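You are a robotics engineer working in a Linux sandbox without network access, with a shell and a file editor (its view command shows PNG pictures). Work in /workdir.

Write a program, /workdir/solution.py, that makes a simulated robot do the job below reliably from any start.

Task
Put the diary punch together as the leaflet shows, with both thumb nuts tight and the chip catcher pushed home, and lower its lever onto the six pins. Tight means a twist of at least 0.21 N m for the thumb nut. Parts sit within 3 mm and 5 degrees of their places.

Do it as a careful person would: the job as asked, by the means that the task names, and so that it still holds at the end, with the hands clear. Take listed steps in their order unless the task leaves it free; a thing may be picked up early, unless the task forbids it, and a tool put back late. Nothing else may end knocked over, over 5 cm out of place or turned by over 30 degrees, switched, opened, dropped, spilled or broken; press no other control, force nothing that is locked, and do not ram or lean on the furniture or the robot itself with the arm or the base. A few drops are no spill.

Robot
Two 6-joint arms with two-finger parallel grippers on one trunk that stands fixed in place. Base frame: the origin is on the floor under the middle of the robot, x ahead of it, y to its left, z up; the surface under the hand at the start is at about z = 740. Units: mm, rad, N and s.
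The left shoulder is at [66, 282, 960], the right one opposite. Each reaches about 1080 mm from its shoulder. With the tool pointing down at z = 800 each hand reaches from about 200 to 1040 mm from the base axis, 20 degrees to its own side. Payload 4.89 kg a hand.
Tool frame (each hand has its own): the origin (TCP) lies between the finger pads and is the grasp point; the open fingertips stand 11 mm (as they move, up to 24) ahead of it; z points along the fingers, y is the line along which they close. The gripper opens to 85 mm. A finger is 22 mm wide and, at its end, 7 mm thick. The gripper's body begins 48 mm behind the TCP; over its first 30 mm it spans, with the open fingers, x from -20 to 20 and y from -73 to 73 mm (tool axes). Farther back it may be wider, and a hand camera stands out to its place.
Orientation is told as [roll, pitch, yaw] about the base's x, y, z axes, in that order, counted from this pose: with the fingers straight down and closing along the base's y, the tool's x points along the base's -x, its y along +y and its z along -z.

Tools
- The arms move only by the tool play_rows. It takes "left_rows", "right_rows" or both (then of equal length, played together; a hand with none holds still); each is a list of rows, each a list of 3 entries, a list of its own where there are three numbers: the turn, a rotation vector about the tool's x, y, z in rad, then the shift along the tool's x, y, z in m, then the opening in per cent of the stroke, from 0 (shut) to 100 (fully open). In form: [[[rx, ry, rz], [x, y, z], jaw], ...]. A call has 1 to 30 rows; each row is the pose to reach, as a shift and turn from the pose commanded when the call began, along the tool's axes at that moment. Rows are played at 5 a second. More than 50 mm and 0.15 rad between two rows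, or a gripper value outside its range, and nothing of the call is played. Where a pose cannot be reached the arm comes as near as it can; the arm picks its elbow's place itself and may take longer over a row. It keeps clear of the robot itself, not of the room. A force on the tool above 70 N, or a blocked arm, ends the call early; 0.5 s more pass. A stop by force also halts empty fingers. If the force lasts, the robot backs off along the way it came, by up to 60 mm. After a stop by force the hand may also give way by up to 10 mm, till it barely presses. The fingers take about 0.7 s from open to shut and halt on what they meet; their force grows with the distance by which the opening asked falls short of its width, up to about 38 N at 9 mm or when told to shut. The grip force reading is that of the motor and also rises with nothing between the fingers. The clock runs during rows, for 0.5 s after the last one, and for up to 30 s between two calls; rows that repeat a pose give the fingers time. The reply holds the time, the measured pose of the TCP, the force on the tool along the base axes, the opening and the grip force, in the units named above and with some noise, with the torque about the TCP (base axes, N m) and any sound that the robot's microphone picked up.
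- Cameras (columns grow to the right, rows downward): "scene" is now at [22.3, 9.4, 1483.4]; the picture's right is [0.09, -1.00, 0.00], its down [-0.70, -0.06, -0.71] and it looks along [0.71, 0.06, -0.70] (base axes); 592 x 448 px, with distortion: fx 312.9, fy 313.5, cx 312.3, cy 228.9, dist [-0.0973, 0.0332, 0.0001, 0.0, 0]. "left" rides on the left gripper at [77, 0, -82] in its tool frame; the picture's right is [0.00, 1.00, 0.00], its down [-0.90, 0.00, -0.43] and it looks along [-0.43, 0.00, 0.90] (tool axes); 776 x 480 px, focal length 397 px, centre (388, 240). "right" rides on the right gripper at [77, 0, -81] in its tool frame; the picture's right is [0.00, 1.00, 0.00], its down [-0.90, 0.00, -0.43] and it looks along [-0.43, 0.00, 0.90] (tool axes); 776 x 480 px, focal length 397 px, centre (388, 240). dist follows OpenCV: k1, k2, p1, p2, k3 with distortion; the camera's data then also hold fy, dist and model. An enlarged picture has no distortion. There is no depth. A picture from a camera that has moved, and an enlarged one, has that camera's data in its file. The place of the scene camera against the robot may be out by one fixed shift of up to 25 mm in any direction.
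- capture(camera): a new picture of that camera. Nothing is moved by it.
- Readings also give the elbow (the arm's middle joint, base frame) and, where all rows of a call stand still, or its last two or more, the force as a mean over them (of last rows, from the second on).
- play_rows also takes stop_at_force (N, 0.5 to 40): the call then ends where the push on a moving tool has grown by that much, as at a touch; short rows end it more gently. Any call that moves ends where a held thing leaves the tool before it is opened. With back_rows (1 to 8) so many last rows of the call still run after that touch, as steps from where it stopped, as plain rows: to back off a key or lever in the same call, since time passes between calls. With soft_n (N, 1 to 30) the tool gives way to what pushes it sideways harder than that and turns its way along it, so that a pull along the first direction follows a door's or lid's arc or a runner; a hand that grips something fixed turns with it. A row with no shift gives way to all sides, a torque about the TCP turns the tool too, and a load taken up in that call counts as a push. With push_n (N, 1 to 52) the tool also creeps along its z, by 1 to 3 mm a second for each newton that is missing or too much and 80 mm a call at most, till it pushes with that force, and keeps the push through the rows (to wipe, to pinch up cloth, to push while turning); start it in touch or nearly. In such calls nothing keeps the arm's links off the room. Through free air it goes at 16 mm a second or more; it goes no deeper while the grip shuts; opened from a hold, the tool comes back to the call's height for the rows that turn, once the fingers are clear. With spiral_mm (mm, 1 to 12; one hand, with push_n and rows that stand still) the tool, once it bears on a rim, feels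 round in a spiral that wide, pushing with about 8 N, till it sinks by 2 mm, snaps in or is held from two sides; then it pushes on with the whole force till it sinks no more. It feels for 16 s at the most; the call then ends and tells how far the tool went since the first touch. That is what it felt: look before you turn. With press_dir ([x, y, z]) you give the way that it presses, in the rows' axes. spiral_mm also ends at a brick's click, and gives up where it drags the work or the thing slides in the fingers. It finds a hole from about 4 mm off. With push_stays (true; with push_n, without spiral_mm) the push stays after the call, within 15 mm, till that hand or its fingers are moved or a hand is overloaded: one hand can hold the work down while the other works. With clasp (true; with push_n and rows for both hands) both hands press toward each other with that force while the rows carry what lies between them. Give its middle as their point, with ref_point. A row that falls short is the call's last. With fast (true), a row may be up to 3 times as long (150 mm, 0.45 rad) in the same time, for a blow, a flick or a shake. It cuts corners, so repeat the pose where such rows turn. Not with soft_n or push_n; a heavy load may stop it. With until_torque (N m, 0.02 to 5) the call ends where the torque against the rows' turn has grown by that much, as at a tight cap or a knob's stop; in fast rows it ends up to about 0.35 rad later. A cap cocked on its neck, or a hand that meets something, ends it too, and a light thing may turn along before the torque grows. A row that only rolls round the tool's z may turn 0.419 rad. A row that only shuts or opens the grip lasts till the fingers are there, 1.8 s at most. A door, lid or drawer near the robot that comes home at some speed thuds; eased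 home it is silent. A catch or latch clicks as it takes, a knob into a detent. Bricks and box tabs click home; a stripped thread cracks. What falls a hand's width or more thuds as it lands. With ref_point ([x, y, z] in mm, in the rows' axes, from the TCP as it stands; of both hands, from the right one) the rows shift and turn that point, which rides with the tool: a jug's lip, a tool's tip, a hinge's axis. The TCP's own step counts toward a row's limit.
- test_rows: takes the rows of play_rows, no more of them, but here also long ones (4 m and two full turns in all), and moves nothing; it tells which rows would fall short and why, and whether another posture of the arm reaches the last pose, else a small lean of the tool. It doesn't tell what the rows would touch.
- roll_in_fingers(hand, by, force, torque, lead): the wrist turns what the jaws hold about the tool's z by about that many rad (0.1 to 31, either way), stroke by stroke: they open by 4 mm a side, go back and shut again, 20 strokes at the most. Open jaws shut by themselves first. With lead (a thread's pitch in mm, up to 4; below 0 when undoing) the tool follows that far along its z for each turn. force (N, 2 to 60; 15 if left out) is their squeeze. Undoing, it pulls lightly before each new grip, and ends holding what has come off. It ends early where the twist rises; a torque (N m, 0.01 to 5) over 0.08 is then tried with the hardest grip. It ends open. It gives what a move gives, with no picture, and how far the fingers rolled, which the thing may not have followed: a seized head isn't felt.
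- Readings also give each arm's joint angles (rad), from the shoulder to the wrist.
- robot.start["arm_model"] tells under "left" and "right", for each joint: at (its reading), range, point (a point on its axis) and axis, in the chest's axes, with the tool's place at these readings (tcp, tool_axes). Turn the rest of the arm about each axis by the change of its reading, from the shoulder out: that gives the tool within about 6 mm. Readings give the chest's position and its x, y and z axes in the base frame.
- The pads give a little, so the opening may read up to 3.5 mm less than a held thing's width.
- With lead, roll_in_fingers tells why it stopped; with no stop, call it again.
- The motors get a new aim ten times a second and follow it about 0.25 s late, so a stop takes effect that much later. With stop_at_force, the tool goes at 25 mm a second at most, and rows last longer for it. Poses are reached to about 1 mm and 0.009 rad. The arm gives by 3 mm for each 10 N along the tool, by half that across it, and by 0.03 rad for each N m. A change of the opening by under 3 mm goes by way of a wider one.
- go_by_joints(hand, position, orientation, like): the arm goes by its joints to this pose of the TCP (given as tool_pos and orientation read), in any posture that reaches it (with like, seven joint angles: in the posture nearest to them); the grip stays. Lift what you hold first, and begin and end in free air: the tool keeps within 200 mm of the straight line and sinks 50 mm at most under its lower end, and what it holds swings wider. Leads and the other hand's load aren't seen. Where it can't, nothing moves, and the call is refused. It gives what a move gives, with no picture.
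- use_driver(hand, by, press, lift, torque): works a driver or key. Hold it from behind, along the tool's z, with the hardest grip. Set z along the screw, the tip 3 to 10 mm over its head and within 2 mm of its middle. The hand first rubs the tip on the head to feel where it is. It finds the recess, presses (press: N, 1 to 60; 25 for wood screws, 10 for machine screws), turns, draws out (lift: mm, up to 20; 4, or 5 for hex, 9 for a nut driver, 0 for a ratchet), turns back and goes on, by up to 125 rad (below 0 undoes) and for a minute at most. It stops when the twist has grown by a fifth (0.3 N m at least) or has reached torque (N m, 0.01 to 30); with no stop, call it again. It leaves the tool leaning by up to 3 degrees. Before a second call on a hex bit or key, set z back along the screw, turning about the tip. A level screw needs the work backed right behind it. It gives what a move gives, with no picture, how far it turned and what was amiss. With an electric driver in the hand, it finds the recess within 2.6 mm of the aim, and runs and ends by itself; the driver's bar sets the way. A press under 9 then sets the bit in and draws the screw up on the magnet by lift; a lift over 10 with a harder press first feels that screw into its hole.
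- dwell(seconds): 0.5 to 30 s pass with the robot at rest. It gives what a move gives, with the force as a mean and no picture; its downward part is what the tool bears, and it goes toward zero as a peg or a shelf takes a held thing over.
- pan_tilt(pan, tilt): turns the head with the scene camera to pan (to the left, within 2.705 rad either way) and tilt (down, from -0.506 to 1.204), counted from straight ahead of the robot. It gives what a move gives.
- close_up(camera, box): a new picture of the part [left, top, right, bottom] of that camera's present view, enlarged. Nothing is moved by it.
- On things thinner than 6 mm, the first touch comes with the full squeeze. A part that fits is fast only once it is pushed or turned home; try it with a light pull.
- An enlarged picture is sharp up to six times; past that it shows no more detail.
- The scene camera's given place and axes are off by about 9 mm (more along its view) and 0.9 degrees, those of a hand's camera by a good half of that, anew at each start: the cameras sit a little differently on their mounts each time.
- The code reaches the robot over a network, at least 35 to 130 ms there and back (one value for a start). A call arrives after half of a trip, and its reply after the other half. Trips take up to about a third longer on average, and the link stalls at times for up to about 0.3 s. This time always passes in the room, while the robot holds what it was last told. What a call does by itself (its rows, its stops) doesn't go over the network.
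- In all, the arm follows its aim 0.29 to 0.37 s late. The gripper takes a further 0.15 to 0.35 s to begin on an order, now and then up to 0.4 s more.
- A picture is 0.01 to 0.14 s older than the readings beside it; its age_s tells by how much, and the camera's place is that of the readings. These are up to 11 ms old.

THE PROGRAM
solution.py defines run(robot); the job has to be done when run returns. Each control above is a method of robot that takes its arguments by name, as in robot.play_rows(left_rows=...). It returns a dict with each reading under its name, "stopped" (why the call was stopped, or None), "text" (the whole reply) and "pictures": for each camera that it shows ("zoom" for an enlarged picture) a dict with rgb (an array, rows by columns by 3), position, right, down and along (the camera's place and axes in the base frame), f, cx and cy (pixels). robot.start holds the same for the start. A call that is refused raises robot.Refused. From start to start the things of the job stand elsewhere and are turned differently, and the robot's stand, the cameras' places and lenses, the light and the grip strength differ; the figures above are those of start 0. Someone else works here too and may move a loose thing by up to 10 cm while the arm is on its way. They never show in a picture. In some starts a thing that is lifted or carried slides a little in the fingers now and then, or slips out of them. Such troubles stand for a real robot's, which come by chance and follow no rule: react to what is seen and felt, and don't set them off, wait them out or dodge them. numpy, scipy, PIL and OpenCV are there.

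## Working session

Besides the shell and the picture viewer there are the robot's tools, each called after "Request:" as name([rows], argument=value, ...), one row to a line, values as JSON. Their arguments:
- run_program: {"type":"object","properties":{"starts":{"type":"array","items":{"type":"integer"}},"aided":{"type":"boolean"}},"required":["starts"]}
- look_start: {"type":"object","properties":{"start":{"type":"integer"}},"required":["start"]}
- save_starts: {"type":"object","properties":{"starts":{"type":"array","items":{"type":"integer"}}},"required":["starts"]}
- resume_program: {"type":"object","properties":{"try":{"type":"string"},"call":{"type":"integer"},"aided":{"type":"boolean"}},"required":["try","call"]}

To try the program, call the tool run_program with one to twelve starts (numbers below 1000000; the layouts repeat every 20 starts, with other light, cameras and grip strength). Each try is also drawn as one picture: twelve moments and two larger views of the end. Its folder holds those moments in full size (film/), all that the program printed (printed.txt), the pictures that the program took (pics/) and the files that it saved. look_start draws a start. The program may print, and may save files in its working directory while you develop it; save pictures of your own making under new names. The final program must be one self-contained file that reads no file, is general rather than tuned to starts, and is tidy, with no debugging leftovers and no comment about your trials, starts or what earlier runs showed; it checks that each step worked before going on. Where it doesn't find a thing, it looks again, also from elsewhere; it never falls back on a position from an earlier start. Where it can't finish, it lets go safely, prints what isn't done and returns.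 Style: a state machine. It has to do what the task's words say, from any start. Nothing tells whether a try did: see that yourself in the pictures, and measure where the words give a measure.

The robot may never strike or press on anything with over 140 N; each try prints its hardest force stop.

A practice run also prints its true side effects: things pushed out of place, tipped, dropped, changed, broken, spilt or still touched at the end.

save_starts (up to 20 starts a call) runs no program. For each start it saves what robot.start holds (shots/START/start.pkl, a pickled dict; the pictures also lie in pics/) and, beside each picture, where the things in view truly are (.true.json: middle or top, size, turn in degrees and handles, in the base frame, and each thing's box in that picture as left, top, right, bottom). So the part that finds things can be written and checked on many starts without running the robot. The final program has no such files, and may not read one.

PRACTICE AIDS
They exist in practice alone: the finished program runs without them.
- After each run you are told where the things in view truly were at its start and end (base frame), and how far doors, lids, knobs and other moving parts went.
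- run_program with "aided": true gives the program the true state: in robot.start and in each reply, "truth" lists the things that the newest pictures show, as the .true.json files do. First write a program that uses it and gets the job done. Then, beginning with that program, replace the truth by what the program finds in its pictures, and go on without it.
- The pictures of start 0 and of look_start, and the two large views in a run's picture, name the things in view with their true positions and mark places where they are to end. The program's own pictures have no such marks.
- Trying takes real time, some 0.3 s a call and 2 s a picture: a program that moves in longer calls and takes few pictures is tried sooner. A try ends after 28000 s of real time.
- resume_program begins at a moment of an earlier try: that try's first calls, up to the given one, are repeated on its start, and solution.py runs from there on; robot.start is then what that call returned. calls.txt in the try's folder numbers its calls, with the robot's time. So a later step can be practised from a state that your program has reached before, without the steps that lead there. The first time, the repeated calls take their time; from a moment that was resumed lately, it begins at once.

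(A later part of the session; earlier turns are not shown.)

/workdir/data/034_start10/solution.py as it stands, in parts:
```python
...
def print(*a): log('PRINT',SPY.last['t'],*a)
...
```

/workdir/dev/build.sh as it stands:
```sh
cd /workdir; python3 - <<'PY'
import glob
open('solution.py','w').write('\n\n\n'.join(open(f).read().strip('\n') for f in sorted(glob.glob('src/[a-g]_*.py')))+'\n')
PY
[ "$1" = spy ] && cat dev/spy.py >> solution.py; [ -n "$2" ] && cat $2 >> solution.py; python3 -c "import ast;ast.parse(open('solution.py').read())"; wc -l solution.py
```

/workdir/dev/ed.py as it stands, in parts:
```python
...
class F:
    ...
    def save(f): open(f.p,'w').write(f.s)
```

View /tmp/m.png

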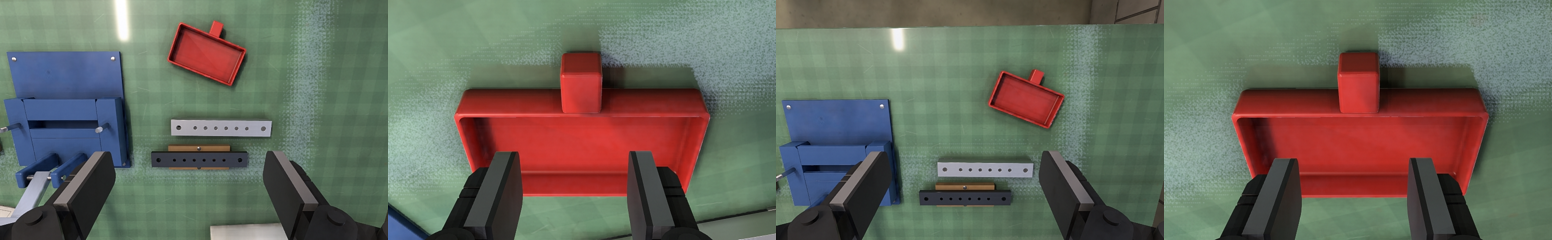

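Request:
run_program(starts=[80,81,82,83,84,85,86,87,88,89,90,91])

```text
start 80: the program ran to its end; ended at 752 s after 353 calls; force stops 0; side effects: none; picture: runs/036_start80/film.png
truly, at the start (base frame, mm): chip catcher middle [644.0, 289.0, 750.0], turned -89.0 degrees; die plate middle [890.0, 290.0, 756.0], turned -90.0 degrees; pin guide middle [807.0, 318.0, 750.0], turned -93.0 degrees; punch pin middle [810.0, -130.0, 768.0], turned -90.0 degrees; punch pin middle [810.0, -170.0, 768.0], turned -90.0 degrees; punch pin middle [810.0, -210.0, 768.0], turned -90.0 degrees; punch pin middle [860.0, -130.0, 768.0], turned -90.0 degrees; punch pin middle [860.0, -170.0, 768.0], turned -90.0 degrees; punch pin middle [860.0, -210.0, 768.0], turned -90.0 degrees; thumb nut middle [725.0, -141.0, 749.0], turned -58.0 degrees; thumb nut middle [635.0, -128.0, 749.0], turned -127.0 degrees; diary punch lever middle [940.0, 50.0, 927.0], turned to 125.0 degrees (shut 0.0, open 125.0)
truly, at the end (base frame, mm): chip catcher middle [796.0, 50.0, 756.0], turned -90.0 degrees; die plate middle [815.0, 50.0, 780.0], turned -90.0 degrees; pin guide middle [816.0, 49.0, 795.0], turned -90.0 degrees; punch pin middle [815.0, 97.0, 812.0], turned -90.0 degrees; punch pin middle [816.0, 59.0, 812.0], turned -83.0 degrees; punch pin middle [815.0, 21.0, 812.0], turned -90.0 degrees; punch pin middle [816.0, 78.0, 812.0], turned -90.0 degrees; punch pin middle [816.0, 40.0, 812.0], turned -90.0 degrees; punch pin middle [815.0, 2.0, 812.0], turned -90.0 degrees; thumb nut middle [815.0, -28.0, 814.0], turned -82.0 degrees; thumb nut middle [815.0, 128.0, 814.0], turned -161.0 degrees
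truly, parts that move: diary punch lever turns from 0 (shut) to 125 (open) degrees: 125 at the start, -0 to 125 on the way, -0 at the end
The punch is together and its lever is down.

start 81: the program ran to its end; ended at 1025 s after 462 calls; force stops 1, the hardest at 70 N; side effects: none; picture: runs/036_start81/film.png
truly, at the start (base frame, mm): chip catcher middle [699.0, 257.0, 750.0], turned -73.0 degrees; die plate middle [890.0, 290.0, 756.0], turned -90.0 degrees; pin guide middle [810.0, 327.0, 750.0], turned -85.0 degrees; punch pin middle [810.0, -130.0, 768.0], turned -90.0 degrees; punch pin middle [810.0, -170.0, 768.0], turned -90.0 degrees; punch pin middle [810.0, -210.0, 768.0], turned -90.0 degrees; punch pin middle [860.0, -130.0, 768.0], turned -90.0 degrees; punch pin middle [860.0, -170.0, 768.0], turned -90.0 degrees; punch pin middle [860.0, -210.0, 768.0], turned -90.0 degrees; thumb nut middle [654.0, -43.0, 749.0], turned -72.0 degrees; thumb nut middle [711.0, -109.0, 749.0], turned -125.0 degrees
truly, at the end (base frame, mm): chip catcher middle [796.0, 49.0, 756.0], turned -90.0 degrees; die plate middle [815.0, 50.0, 780.0], turned -90.0 degrees; pin guide middle [815.0, 49.0, 795.0], turned -90.0 degrees; punch pin middle [815.0, 97.0, 812.0], turned -81.0 degrees; punch pin middle [815.0, 59.0, 812.0], turned -90.0 degrees; punch pin middle [815.0, 40.0, 812.0], turned -102.0 degrees; punch pin middle [815.0, 78.0, 812.0], turned -90.0 degrees; punch pin middle [815.0, 2.0, 812.0], turned -99.0 degrees; punch pin middle [815.0, 21.0, 812.0], turned -90.0 degrees; thumb nut middle [815.0, -28.0, 814.0], turned -104.0 degrees; thumb nut middle [815.0, 128.0, 814.0], turned -155.0 degrees
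truly, parts that move: diary punch lever turns from 0 (shut) to 125 (open) degrees: 125 at the start, -0 to 125 on the way, -0 at the end
Setback in "set the thumb nuts on the studs": the part slipped out of the fingers.
Setback in "put the pins in": the part slipped out of the fingers.
The punch is together and its lever is down.

start 82: the program ran to its end; ended at 773 s after 393 calls; force stops 0; side effects: none; picture: runs/036_start82/film.png
truly, at the start (base frame, mm): chip catcher middle [705.0, 292.0, 750.0], turned -61.0 degrees; die plate middle [890.0, 290.0, 756.0], turned -90.0 degrees; pin guide middle [817.0, 294.0, 750.0], turned -87.0 degrees; punch pin middle [810.0, -130.0, 768.0], turned -90.0 degrees; punch pin middle [810.0, -170.0, 768.0], turned -90.0 degrees; punch pin middle [810.0, -210.0, 768.0], turned -90.0 degrees; punch pin middle [860.0, -130.0, 768.0], turned -90.0 degrees; punch pin middle [860.0, -170.0, 768.0], turned -90.0 degrees; punch pin middle [860.0, -210.0, 768.0], turned -90.0 degrees; thumb nut middle [732.0, -145.0, 749.0], turned -80.0 degrees; thumb nut middle [791.0, -255.0, 749.0], turned -90.0 degrees
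truly, at the end (base frame, mm): chip catcher middle [796.0, 50.0, 756.0], turned -90.0 degrees; die plate middle [815.0, 50.0, 780.0], turned -90.0 degrees; pin guide middle [816.0, 50.0, 795.0], turned -90.0 degrees; punch pin middle [816.0, 97.0, 812.0], turned -82.0 degrees; punch pin middle [816.0, 59.0, 812.0], turned -78.0 degrees; punch pin middle [815.0, 21.0, 812.0], turned -90.0 degrees; punch pin middle [816.0, 78.0, 812.0], turned -90.0 degrees; punch pin middle [815.0, 40.0, 812.0], turned -77.0 degrees; punch pin middle [815.0, 3.0, 812.0], turned -90.0 degrees; thumb nut middle [815.0, -28.0, 814.0], turned -111.0 degrees; thumb nut middle [815.0, 128.0, 814.0], turned -158.0 degrees
truly, parts that move: diary punch lever turns from 0 (shut) to 125 (open) degrees: 125 at the start, -0 to 125 on the way, -0 at the end
The punch is together and its lever is down.

start 83: the program ran to its end; ended at 751 s after 370 calls; force stops 0; side effects: none; picture: runs/036_start83/film.png
truly, at the start (base frame, mm): chip catcher middle [638.0, 232.0, 750.0], turned -98.0 degrees; die plate middle [888.0, 285.0, 756.0], turned -92.0 degrees; pin guide middle [803.0, 333.0, 750.0], turned -103.0 degrees; punch pin middle [810.0, -130.0, 768.0], turned -90.0 degrees; punch pin middle [810.0, -170.0, 768.0], turned -90.0 degrees; punch pin middle [810.0, -210.0, 768.0], turned -90.0 degrees; punch pin middle [860.0, -130.0, 768.0], turned -90.0 degrees; punch pin middle [860.0, -170.0, 768.0], turned -90.0 degrees; punch pin middle [860.0, -210.0, 768.0], turned -90.0 degrees; thumb nut middle [664.0, -128.0, 749.0], turned -91.0 degrees; thumb nut middle [788.0, -261.0, 749.0], turned -58.0 degrees; diary punch lever middle [940.0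, 50.0, 927.0], turned to 125.0 degrees (shut 0.0, open 125.0)
truly, at the end (base frame, mm): chip catcher middle [796.0, 49.0, 756.0], turned -90.0 degrees; die plate middle [815.0, 49.0, 780.0], turned -90.0 degrees; pin guide middle [816.0, 49.0, 795.0], turned -90.0 degrees; punch pin middle [816.0, 97.0, 812.0], turned -83.0 degrees; punch pin middle [816.0, 59.0, 812.0], turned -89.0 degrees; punch pin middle [816.0, 21.0, 812.0], turned -90.0 degrees; punch pin middle [816.0, 77.0, 812.0], turned -90.0 degrees; punch pin middle [815.0, 39.0, 812.0], turned -90.0 degrees; punch pin middle [816.0, 2.0, 812.0], turned -90.0 degrees; thumb nut middle [815.0, -28.0, 814.0], turned -115.0 degrees; thumb nut middle [815.0, 128.0, 814.0], turned -111.0 degrees
truly, parts that move: diary punch lever turns from 0 (shut) to 125 (open) degrees: 125 at the start, -0 to 125 on the way, -0 at the end
The punch is together and its lever is down.

start 84: the program ran to its end; ended at 790 s after 380 calls; force stops 0; side effects: none; picture: runs/036_start84/film.png
truly, at the start (base frame, mm): chip catcher middle [677.0, 234.0, 750.0], turned -93.0 degrees; die plate middle [890.0, 290.0, 756.0], turned -90.0 degrees; pin guide middle [817.0, 302.0, 750.0], turned -78.0 degrees; punch pin middle [810.0, -130.0, 768.0], turned -90.0 degrees; punch pin middle [810.0, -170.0, 768.0], turned -90.0 degrees; punch pin middle [810.0, -210.0, 768.0], turned -90.0 degrees; punch pin middle [860.0, -130.0, 768.0], turned -90.0 degrees; punch pin middle [860.0, -170.0, 768.0], turned -90.0 degrees; punch pin middle [860.0, -210.0, 768.0], turned -90.0 degrees; thumb nut middle [622.0, -110.0, 749.0], turned -83.0 degrees; thumb nut middle [662.0, -170.0,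 749.0], turned -123.0 degrees
truly, at the end (base frame, mm): chip catcher middle [795.0, 49.0, 756.0], turned -90.0 degrees; die plate middle [816.0, 50.0, 780.0], turned -90.0 degrees; pin guide middle [815.0, 49.0, 795.0], turned -90.0 degrees; punch pin middle [815.0, 97.0, 812.0], turned -81.0 degrees; punch pin middle [815.0, 59.0, 812.0], turned -91.0 degrees; punch pin middle [815.0, 21.0, 812.0], turned -85.0 degrees; punch pin middle [815.0, 78.0, 812.0], turned -84.0 degrees; punch pin middle [816.0, 40.0, 812.0], turned -90.0 degrees; punch pin middle [815.0, 2.0, 812.0], turned -82.0 degrees; thumb nut middle [815.0, -28.0, 814.0], turned -109.0 degrees; thumb nut middle [815.0, 128.0, 814.0], turned -160.0 degrees
truly, parts that move: diary punch lever turns from 0 (shut) to 125 (open) degrees: 125 at the start, -0 to 125 on the way, -0 at the end
The punch is together and its lever is down.

start 85: the program ran to its end; ended at 742 s after 367 calls; force stops 0; side effects: none; picture: runs/036_start85/film.png
truly, at the start (base frame, mm): chip catcher middle [677.0, 245.0, 750.0], turned -86.0 degrees; die plate middle [890.0, 290.0, 756.0], turned -90.0 degrees; pin guide middle [808.0, 337.0, 750.0], turned -86.0 degrees; punch pin middle [810.0, -130.0, 768.0], turned -90.0 degrees; punch pin middle [810.0, -170.0, 768.0], turned -90.0 degrees; punch pin middle [810.0, -210.0, 768.0], turned -90.0 degrees; punch pin middle [860.0, -130.0, 768.0], turned -90.0 degrees; punch pin middle [860.0, -170.0, 768.0], turned -90.0 degrees; punch pin middle [860.0, -210.0, 768.0], turned -90.0 degrees; thumb nut middle [644.0, -25.0, 749.0], turned -123.0 degrees; thumb nut middle [646.0, -184.0, 749.0], turned -97.0 degrees; diary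 punch lever middle [940.0, 50.0, 927.0], turned to 125.0 degrees (shut 0.0, open 125.0)
truly, at the end (base frame, mm): chip catcher middle [796.0, 49.0, 756.0], turned -90.0 degrees; die plate middle [816.0, 50.0, 780.0], turned -90.0 degrees; pin guide middle [815.0, 50.0, 795.0], turned -90.0 degrees; punch pin middle [814.0, 97.0, 812.0], turned -91.0 degrees; punch pin middle [815.0, 59.0, 812.0], turned -95.0 degrees; punch pin middle [815.0, 21.0, 812.0], turned -78.0 degrees; punch pin middle [815.0, 78.0, 812.0], turned -91.0 degrees; punch pin middle [815.0, 40.0, 812.0], turned -91.0 degrees; punch pin middle [815.0, 2.0, 812.0], turned -89.0 degrees; thumb nut middle [815.0, -28.0, 814.0], turned -154.0 degrees; thumb nut middle [815.0, 128.0, 814.0], turned -127.0 degrees
truly, parts that move: diary punch lever turns from 0 (shut) to 125 (open) degrees: 125 at the start, -0 to 125 on the way, -0 at the end
The punch is together and its lever is down.

start 86: the program ran to its end; ended at 892 s after 405 calls; force stops 0; side effects: none; picture: runs/036_start86/film.png
truly, at the start (base frame, mm): chip catcher middle [649.0, 267.0, 750.0], turned -110.0 degrees; die plate middle [890.0, 290.0, 756.0], turned -90.0 degrees; pin guide middle [788.0, 288.0, 750.0], turned -97.0 degrees; punch pin middle [810.0, -130.0, 768.0], turned -90.0 degrees; punch pin middle [810.0, -170.0, 768.0], turned -90.0 degrees; punch pin middle [810.0, -210.0, 768.0], turned -90.0 degrees; punch pin middle [860.0, -130.0, 768.0], turned -90.0 degrees; punch pin middle [860.0, -170.0, 768.0], turned -90.0 degrees; punch pin middle [860.0, -210.0, 768.0], turned -90.0 degrees; thumb nut middle [643.0, -83.0, 749.0], turned -129.0 degrees; thumb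 nut middle [613.0, -175.0, 749.0], turned -60.0 degrees
truly, at the end (base frame, mm): chip catcher middle [796.0, 50.0, 756.0], turned -90.0 degrees; die plate middle [815.0, 49.0, 780.0], turned -90.0 degrees; pin guide middle [815.0, 49.0, 795.0], turned -90.0 degrees; punch pin middle [815.0, 96.0, 812.0], turned -95.0 degrees; punch pin middle [815.0, 58.0, 812.0], turned -90.0 degrees; punch pin middle [814.0, 20.0, 812.0], turned -83.0 degrees; punch pin middle [815.0, 78.0, 812.0], turned -90.0 degrees; punch pin middle [815.0, 39.0, 812.0], turned -91.0 degrees; punch pin middle [814.0, 2.0, 812.0], turned -90.0 degrees; thumb nut middle [815.0, -28.0, 814.0], turned -159.0 degrees; thumb nut middle [815.0, 128.0, 814.0], turned -88.0 degrees
truly, parts that move: diary punch lever turns from 0 (shut) to 125 (open) degrees: 125 at the start, -0 to 125 on the way, -0 at the end
Setback in "push the chip catcher home": the chip catcher is no longer where it was seen.
The punch is together and its lever is down.

start 87: the program ran to its end; ended at 768 s after 400 calls; force stops 0; side effects: none; picture: runs/036_start87/film.png
truly, at the start (base frame, mm): chip catcher middle [685.0, 265.0, 750.0], turned -97.0 degrees; die plate middle [889.0, 293.0, 756.0], turned -89.0 degrees; pin guide middle [805.0, 272.0, 750.0], turned -71.0 degrees; punch pin middle [810.0, -130.0, 768.0], turned -90.0 degrees; punch pin middle [810.0, -170.0, 768.0], turned -90.0 degrees; punch pin middle [810.0, -210.0, 768.0], turned -90.0 degrees; punch pin middle [860.0, -130.0, 768.0], turned -90.0 degrees; punch pin middle [860.0, -170.0, 768.0], turned -90.0 degrees; punch pin middle [860.0, -210.0, 768.0], turned -90.0 degrees; thumb nut middle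 [670.0, -145.0, 749.0], turned -68.0 degrees; thumb nut middle [702.0, -218.0, 749.0], turned -102.0 degrees; diary punch lever middle [940.0, 50.0, 927.0], turned to 125.0 degrees (shut 0.0, open 125.0)
truly, at the end (base frame, mm): chip catcher middle [796.0, 49.0, 756.0], turned -90.0 degrees; die plate middle [814.0, 50.0, 780.0], turned -90.0 degrees; pin guide middle [815.0, 50.0, 795.0], turned -90.0 degrees; punch pin middle [815.0, 98.0, 812.0], turned -90.0 degrees; punch pin middle [816.0, 60.0, 812.0], turned -90.0 degrees; punch pin middle [815.0, 22.0, 812.0], turned -90.0 degrees; punch pin middle [815.0, 79.0, 812.0], turned -90.0 degrees; punch pin middle [816.0, 41.0, 812.0], turned -88.0 degrees; punch pin middle [815.0, 3.0, 812.0], turned -90.0 degrees; thumb nut middle [815.0, -28.0, 814.0], turned -98.0 degrees; thumb nut middle [815.0, 128.0, 814.0], turned -129.0 degrees
truly, parts that move: diary punch lever turns from 0 (shut) to 125 (open) degrees: 125 at the start, -0 to 125 on the way, -0 at the end
Setback in "push the chip catcher home": the chip catcher is no longer where it was seen.
The punch is together and its lever is down.

start 88: the program ran to its end; ended at 777 s after 393 calls; force stops 0; side effects: none; picture: runs/036_start88/film.png
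truly, at the start (base frame, mm): chip catcher middle [693.0, 308.0, 750.0], turned -106.0 degrees; die plate middle [890.0, 290.0, 756.0], turned -90.0 degrees; pin guide middle [803.0, 306.0, 750.0], turned -100.0 degrees; punch pin middle [810.0, -130.0, 768.0], turned -90.0 degrees; punch pin middle [810.0, -170.0, 768.0], turned -90.0 degrees; punch pin middle [810.0, -210.0, 768.0], turned -90.0 degrees; punch pin middle [860.0, -130.0, 768.0], turned -90.0 degrees; punch pin middle [860.0, -170.0, 768.0], turned -90.0 degrees; punch pin middle [860.0, -210.0, 768.0], turned -90.0 degrees; thumb nut middle [606.0, -51.0, 749.0], turned -111.0 degrees; thumb nut middle [714.0, -186.0, 749.0], turned -58.0 degrees
truly, at the end (base frame, mm): chip catcher middle [796.0, 49.0, 756.0], turned -90.0 degrees; die plate middle [815.0, 50.0, 780.0], turned -90.0 degrees; pin guide middle [815.0, 49.0, 795.0], turned -90.0 degrees; punch pin middle [815.0, 97.0, 812.0], turned -90.0 degrees; punch pin middle [815.0, 59.0, 812.0], turned -90.0 degrees; punch pin middle [815.0, 21.0, 812.0], turned -78.0 degrees; punch pin middle [815.0, 77.0, 812.0], turned -89.0 degrees; punch pin middle [815.0, 40.0, 812.0], turned -89.0 degrees; punch pin middle [815.0, 1.0, 812.0], turned -82.0 degrees; thumb nut middle [815.0, 128.0, 814.0], turned -139.0 degrees; thumb nut middle [815.0, -28.0, 814.0], turned -82.0 degrees
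truly, parts that move: diary punch lever turns from 0 (shut) to 125 (open) degrees: 125 at the start, -0 to 125 on the way, -0 at the end
The punch is together and its lever is down.

start 89: the program ran to its end; ended at 787 s after 389 calls; force stops 0; side effects: none; picture: runs/036_start89/film.png
truly, at the start (base frame, mm): chip catcher middle [699.0, 251.0, 750.0], turned -86.0 degrees; die plate middle [890.0, 290.0, 756.0], turned -90.0 degrees; pin guide middle [815.0, 317.0, 750.0], turned -97.0 degrees; punch pin middle [810.0, -130.0, 768.0], turned -90.0 degrees; punch pin middle [810.0, -170.0, 768.0], turned -90.0 degrees; punch pin middle [810.0, -210.0, 768.0], turned -90.0 degrees; punch pin middle [860.0, -130.0, 768.0], turned -90.0 degrees; punch pin middle [860.0, -170.0, 768.0], turned -90.0 degrees; punch pin middle [860.0, -210.0, 768.0], turned -90.0 degrees; thumb nut middle [634.0, -5.0, 749.0], turned -83.0 degrees; thumb nut middle [739.0, -261.0, 749.0], turned -59.0 degrees; diary punch lever middle [940.0, 50.0, 927.0], turned to 125.0 degrees (shut 0.0, open 125.0)
truly, at the end (base frame, mm): chip catcher middle [796.0, 49.0, 756.0], turned -90.0 degrees; die plate middle [815.0, 50.0, 780.0], turned -90.0 degrees; pin guide middle [814.0, 49.0, 795.0], turned -90.0 degrees; punch pin middle [814.0, 97.0, 812.0], turned -82.0 degrees; punch pin middle [815.0, 59.0, 812.0], turned -89.0 degrees; punch pin middle [815.0, 21.0, 812.0], turned -89.0 degrees; punch pin middle [815.0, 78.0, 812.0], turned -89.0 degrees; punch pin middle [814.0, 40.0, 812.0], turned -81.0 degrees; punch pin middle [814.0, 1.0, 812.0], turned -82.0 degrees; thumb nut middle [815.0, -28.0, 814.0], turned -109.0 degrees; thumb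 nut middle [815.0, 128.0, 814.0], turned -87.0 degrees
truly, parts that move: diary punch lever turns from 0 (shut) to 125 (open) degrees: 125 at the start, -0 to 125 on the way, -0 at the end
The punch is together and its lever is down.

start 90: the program ran to its end; ended at 770 s after 372 calls; force stops 0; side effects: none; picture: runs/036_start90/film.png
truly, at the start (base frame, mm): chip catcher middle [676.0, 263.0, 750.0], turned -111.0 degrees; die plate middle [890.0, 290.0, 756.0], turned -90.0 degrees; pin guide middle [829.0, 329.0, 750.0], turned -89.0 degrees; punch pin middle [810.0, -130.0, 768.0], turned -90.0 degrees; punch pin middle [810.0, -170.0, 768.0], turned -90.0 degrees; punch pin middle [810.0, -210.0, 768.0], turned -90.0 degrees; punch pin middle [860.0, -130.0, 768.0], turned -90.0 degrees; punch pin middle [860.0, -170.0, 768.0], turned -90.0 degrees; punch pin middle [860.0, -210.0, 768.0], turned -90.0 degrees; thumb nut middle [672.0, -106.0, 749.0], turned -85.0 degrees; thumb nut middle [744.0, -232.0, 749.0], turned -86.0 degrees
truly, at the end (base frame, mm): chip catcher middle [796.0, 49.0, 756.0], turned -90.0 degrees; die plate middle [815.0, 50.0, 780.0], turned -90.0 degrees; pin guide middle [814.0, 49.0, 795.0], turned -90.0 degrees; punch pin middle [815.0, 97.0, 812.0], turned -89.0 degrees; punch pin middle [814.0, 58.0, 812.0], turned -88.0 degrees; punch pin middle [815.0, 21.0, 812.0], turned -90.0 degrees; punch pin middle [815.0, 78.0, 812.0], turned -90.0 degrees; punch pin middle [815.0, 40.0, 812.0], turned -90.0 degrees; punch pin middle [814.0, 2.0, 812.0], turned -90.0 degrees; thumb nut middle [815.0, -28.0, 814.0], turned -111.0 degrees; thumb nut middle [815.0, 128.0, 814.0],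 turned -116.0 degrees
truly, parts that move: diary punch lever turns from 0 (shut) to 125 (open) degrees: 125 at the start, -0 to 125 on the way, -0 at the end
The punch is together and its lever is down.

start 91: the program ran to its end; ended at 755 s after 370 calls; force stops 0; side effects: none; picture: runs/036_start91/film.png
truly, at the start (base frame, mm): chip catcher middle [677.0, 279.0, 750.0], turned -107.0 degrees; die plate middle [890.0, 290.0, 756.0], turned -90.0 degrees; pin guide middle [791.0, 279.0, 750.0], turned -102.0 degrees; punch pin middle [810.0, -130.0, 768.0], turned -90.0 degrees; punch pin middle [810.0, -170.0, 768.0], turned -90.0 degrees; punch pin middle [810.0, -210.0, 768.0], turned -90.0 degrees; punch pin middle [860.0, -130.0, 768.0], turned -90.0 degrees; punch pin middle [860.0, -170.0, 768.0], turned -90.0 degrees; punch pin middle [860.0, -210.0, 768.0], turned -90.0 degrees; thumb nut middle [764.0, -197.0, 749.0], turned -119.0 degrees; thumb nut middle [711.0, -225.0, 749.0], turned -103.0 degrees
truly, at the end (base frame, mm): chip catcher middle [796.0, 50.0, 756.0], turned -90.0 degrees; die plate middle [816.0, 49.0, 780.0], turned -90.0 degrees; pin guide middle [815.0, 50.0, 795.0], turned -90.0 degrees; punch pin middle [815.0, 97.0, 812.0], turned -90.0 degrees; punch pin middle [815.0, 59.0, 812.0], turned -91.0 degrees; punch pin middle [815.0, 21.0, 812.0], turned -91.0 degrees; punch pin middle [815.0, 78.0, 812.0], turned -90.0 degrees; punch pin middle [815.0, 40.0, 812.0], turned -80.0 degrees; punch pin middle [815.0, 2.0, 812.0], turned -91.0 degrees; thumb nut middle [815.0, -28.0, 814.0], turned -115.0 degrees; thumb nut middle [815.0, 128.0, 814.0], turned -122.0 degrees
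truly, parts that move: diary punch lever turns from 0 (shut) to 125 (open) degrees: 125 at the start, -0 to 125 on the way, -0 at the end
The punch is together and its lever is down.
```

```bash
cd /workdir; for d in runs/036_*; do n=$(basename $d); mkdir -p data/$n; cp -r $d/* data/$n/ 2>/dev/null; done; ls data/036_start81 data/036_start81/film | tr '\n' ' '; awk 'NF>4' data/036_start81/calls.txt | cut -c1-200 | head -20; cat data/036_start81/printed.txt; sh dev/build.sh spy
```

```text
data/036_start81: calls.txt film film.png pics printed.txt solution.py  data/036_start81/film: 00_0s.png 01_36s.png 02_70s.png 03_113s.png 04_165s.png 05_231s.png 06_288s.png 07_439s.png 08_628s.png 09_826s.png 10_919s.png 11_1025s.png Setback in "set the thumb nuts on the studs": the part slipped out of the fingers.
Setback in "put the pins in": the part slipped out of the fingers.
The punch is together and its lever is down.
1818 solution.py
```

Request:
run_program(starts=[81], aided=true)

```text
start 81: the program ran to its end; ended at 706 s after 363 calls; force stops 0; side effects: none; picture: runs/037_start81/film.png
truly, at the start (base frame, mm): chip catcher middle [699.0, 257.0, 750.0], turned -73.0 degrees; die plate middle [890.0, 290.0, 756.0], turned -90.0 degrees; pin guide middle [810.0, 327.0, 750.0], turned -85.0 degrees; punch pin middle [810.0, -130.0, 768.0], turned -90.0 degrees; punch pin middle [810.0, -170.0, 768.0], turned -90.0 degrees; punch pin middle [810.0, -210.0, 768.0], turned -90.0 degrees; punch pin middle [860.0, -130.0, 768.0], turned -90.0 degrees; punch pin middle [860.0, -170.0, 768.0], turned -90.0 degrees; punch pin middle [860.0, -210.0, 768.0], turned -90.0 degrees; thumb nut middle [654.0, -43.0, 749.0], turned -72.0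 degrees; thumb nut middle [711.0, -109.0, 749.0], turned -125.0 degrees
truly, at the end (base frame, mm): chip catcher middle [796.0, 49.0, 756.0], turned -90.0 degrees; die plate middle [815.0, 50.0, 780.0], turned -90.0 degrees; pin guide middle [816.0, 49.0, 795.0], turned -90.0 degrees; punch pin middle [815.0, 97.0, 812.0], turned -82.0 degrees; punch pin middle [816.0, 58.0, 812.0], turned -90.0 degrees; punch pin middle [815.0, 20.0, 812.0], turned -83.0 degrees; punch pin middle [815.0, 77.0, 812.0], turned -90.0 degrees; punch pin middle [816.0, 40.0, 812.0], turned -90.0 degrees; punch pin middle [816.0, 1.0, 812.0], turned -90.0 degrees; thumb nut middle [815.0, -28.0, 814.0], turned -93.0 degrees; thumb nut middle [815.0, 128.0, 814.0], turned -160.0 degrees
truly, parts that move: diary punch lever turns from 0 (shut) to 125 (open) degrees: 125 at the start, -0 to 125 on the way, -0 at the end
```

```bash
cd /workdir; cp dev/final_035.py solution.py; python3 - <<'EOF'
import glob,json,os,numpy as np
calls=[l.split() for l in open('data/036_start81/calls.txt') if l[0].isdigit()]
t=[float(c[1]) for c in calls]
pics=sorted([f for f in glob.glob('data/036_start81/pics/*.json') if not os.path.basename(f).startswith('000')],key=lambda f:int(os.path.basename(f).split('_')[0]))
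k=0; line=''
for i,c in enumerate(calls):
    if c[3] in('capture','close_up'):
        d=json.load(open(pics[k])); k+=1
        if t[i]>95 and (t[i]<330 or t[i]>560): print(line,'| %s %.0f'%(c[0],t[i]),os.path.basename(pics[k-1])[:3],np.round(d['position']).astype(int).tolist())
        line=''
    else: line+=' %.0f'%(t[i]-t[i-1])
EOF
```

```text
 2 1 1 1 1 2 1 7 2 2 | 44 95 056 [639, 49, 885]
 6 | 46 102 059 [891, 366, 917]
 1 2 | 49 105 062 [892, 366, 858]
 2 2 5 | 53 113 068 [784, 128, 944]
 2 1 1 4 2 2 | 60 125 076 [815, 127, 938]
 4 | 62 129 079 [803, 404, 911]
 1 2 | 65 133 082 [804, 404, 852]
 2 2 5 | 69 141 087 [783, 125, 950]
 2 1 1 1 1 3 2 2 | 78 154 098 [814, 126, 955]
 5 6 | 81 165 102 [561, -92, 884]
 1 2 | 84 169 105 [561, -92, 825]
 2 2 3 | 88 175 110 [689, -78, 923]
 2 1 1 1 1 1 2 2 | 97 186 120 [708, -86, 950]
 4 2 2 2 2 2 3 2 2 2 3 1 2 1 3 1 2 1 3 2 2 2 3 2 2 1 3 2 2 1 3 2 2 2 3 2 2 2 3 2 2 2 3 1 2 1 3 1 2 2 3 2 2 2 2 1 1 1 1 1 1 1 1 1 1 1 1 2 1 1 2 | 169 321 202 [744, -58, 970]
 3 | 171 324 204 [621, -159, 886]
 1 2 | 174 328 207 [620, -159, 825]
 21 | 234 563 275 [668, -158, 933]
 1 2 | 237 567 278 [668, -158, 874]
 2 2 5 | 241 574 282 [782, 6, 887]
 2 1 1 1 1 1 1 4 2 2 | 252 590 293 [815, -19, 911]
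 6 5 2 2 2 2 2 3 2 1 1 2 1 2 2 3 1 2 1 3 1 2 2 3 2 2 2 3 2 2 2 3 1 2 2 3 2 2 2 3 1 2 2 3 1 2 2 3 2 2 1 3 1 2 2 3 2 2 2 2 2 1 1 1 1 1 1 1 2 | 322 731 367 [744, 157, 972]
 4 5 | 325 741 371 [809, -236, 913]
 1 2 | 328 745 374 [809, -236, 852]
 2 2 4 | 332 752 378 [782, -8, 937]
 2 1 1 1 1 1 2 19 2 2 | 343 784 390 [811, -27, 943]
 4 | 345 788 392 [860, -236, 912]
 1 2 | 348 792 395 [859, -236, 851]
 2 2 4 | 352 799 399 [782, -26, 936]
 2 1 1 4 2 2 | 359 811 406 [815, -47, 944]
 4 | 361 814 408 [809, -277, 911]
 1 2 | 364 818 411 [809, -276, 851]
 2 2 4 | 368 826 416 [782, -46, 935]
 2 1 2 1 2 | 374 835 422 [814, -66, 946]
 4 | 376 838 424 [860, -278, 913]
 1 2 | 379 842 427 [860, -277, 852]
 2 2 3 2 2 4 | 386 856 434 [810, -317, 913]
 1 2 | 389 860 437 [810, -318, 852]
 2 2 5 | 393 868 441 [783, -67, 936]
 2 1 1 2 2 2 | 400 878 449 [814, -85, 947]
 4 | 402 882 451 [860, -317, 912]
 1 2 | 405 886 454 [859, -317, 852]
 2 2 4 | 409 893 458 [782, -85, 937]
 2 1 1 1 1 1 2 2 2 | 419 906 468 [813, -104, 948]
 4 | 421 911 470 [751, -210, 1111]
 4 | 423 915 472 [791, 22, 981]
 4 | 425 919 475 [740, -61, 973]
 4 | 427 923 477 [805, -162, 963]
 15 | 429 938 479 [817, -178, 907]
 1 2 | 432 942 482 [818, -178, 848]
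 2 2 3 | 436 948 486 [783, -104, 936]
 2 1 1 1 1 11 1 2 | 445 969 496 [809, -122, 947]
 5 4 | 448 978 499 [652, 48, 990]
 3 | 450 982 501 [644, 48, 1068]
 4 4 1 8 8 4 2 2 7 1 | 461 1020 513 [583, 48, 1119]
```

```bash
cd /workdir; cat > solution.py <<'EOF'
def run(robot):
    print(robot.start['stopped'])
    print(robot.start['text'][:700])
EOF
```

```text
(no output)
```

Request:
resume_program(try="036_start81", call=340)

```text
start 81: the program ran to its end; ended at 779 s after 0 calls; force stops 0; side effects: none; picture: runs/038_start81/film.png
truly, at the start (base frame, mm): chip catcher middle [699.0, 257.0, 750.0], turned -73.0 degrees; die plate middle [890.0, 290.0, 756.0], turned -90.0 degrees; pin guide middle [810.0, 327.0, 750.0], turned -85.0 degrees; punch pin middle [810.0, -130.0, 768.0], turned -90.0 degrees; punch pin middle [810.0, -170.0, 768.0], turned -90.0 degrees; punch pin middle [810.0, -210.0, 768.0], turned -90.0 degrees; punch pin middle [860.0, -130.0, 768.0], turned -90.0 degrees; punch pin middle [860.0, -170.0, 768.0], turned -90.0 degrees; punch pin middle [860.0, -210.0, 768.0], turned -90.0 degrees; thumb nut middle [654.0, -43.0, 749.0], turned -72.0 degrees; thumb nut middle [711.0, -109.0, 749.0], turned -125.0 degrees
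truly, at the end (base frame, mm): chip catcher middle [796.0, 49.0, 756.0], turned -90.0 degrees; die plate middle [815.0, 49.0, 780.0], turned -90.0 degrees; pin guide middle [815.0, 49.0, 795.0], turned -90.0 degrees; punch pin middle [811.0, -129.0, 769.0], turned -83.0 degrees; punch pin middle [810.0, -170.0, 768.0], turned -90.0 degrees; punch pin middle [810.0, -210.0, 768.0], turned -90.0 degrees; punch pin middle [860.0, -130.0, 768.0], turned -90.0 degrees; punch pin middle [860.0, -170.0, 768.0], turned -90.0 degrees; punch pin middle [860.0, -210.0, 768.0], turned -90.0 degrees; thumb nut middle [815.0, -28.0, 814.0], turned -106.0 degrees; thumb nut middle [699.0, -105.0, 749.0], turned -123.0 degrees; diary punch lever middle [940.0, 50.0, 927.0], turned to 125.0 degrees (shut 0.0, open 125.0); leaflet middle [1065.0, -158.0, 873.0], turned -106.0 degrees; ream of paper middle [1155.0, 470.0, 766.0], turned -87.0 degrees
truly, parts that move: diary punch lever turns from 0 (shut) to 125 (open) degrees: 125 at the start, 125 to 125 on the way, 125 at the end
None
t: 779.2
left_tool_pos: [914.3, 147.3, 931.0]
left_orientation: [-0.005, -0.007, -2.388]
left_force: [-0.1, -0.2, 0.5]
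left_mean force: [0.06, -0.02, -0.07]
left_moment: [-0.01, 0.0, 0.01]
left_width: 85.0
left_grasp_force: 0.0
left_joint angles: [0.159, 1.295, 0.0, 0.023, 1.309, 1.569, -2.229]
left_elbow: [462.9, 351.0, 1076.1]
right_tool_pos: [849.1, -153.8, 785.0]
right_orientation: [0.007, -0.342, 1.557]
right_force: [0.3, 2.4, 4.6]
right_mean force: [-0.45, 0.06, 5.1]
right_moment: [0.06, 0.01, 0.01]
right_width: 0.0
right_grasp_force: 23.6
right_joint angles: [0.065, 0.984, 0.0, 1.077, 2.082, 1.23, -1.491]
right_elbow: [411.4, -392.6, 1195.0]
right joints allow a turn about the tool's
```

```bash
cd /workdir; cp dev/final_035.py solution.py
```

```text
(no output)
```

```bash
cd /workdir; cmp solution.py dev/final_035.py && echo restored; python3 - <<'EOF'
from PIL import Image
import glob,os
ns=(378,390,475,479,482,486,496,499)
W=Image.new('RGB',(4*388,480))
for i,n in enumerate(ns): W.paste(Image.open(glob.glob('data/036_start81/pics/%03d_*.png'%n)[0]).convert('RGB').resize((388,240)),(388*(i%4),240*(i//4)))
W.save('/tmp/m.png')
EOF
```

```text
restored
```

View /tmp/m.png

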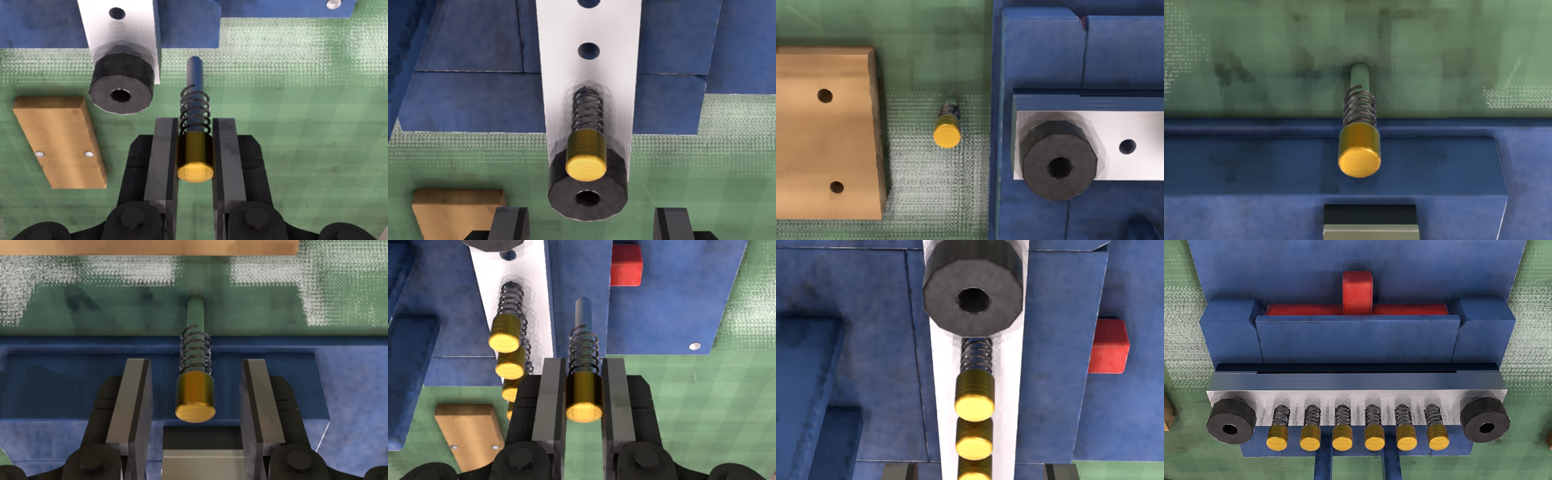

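```bash
cd /workdir; sh dev/build.sh spy
```

```text
1818 solution.py
```

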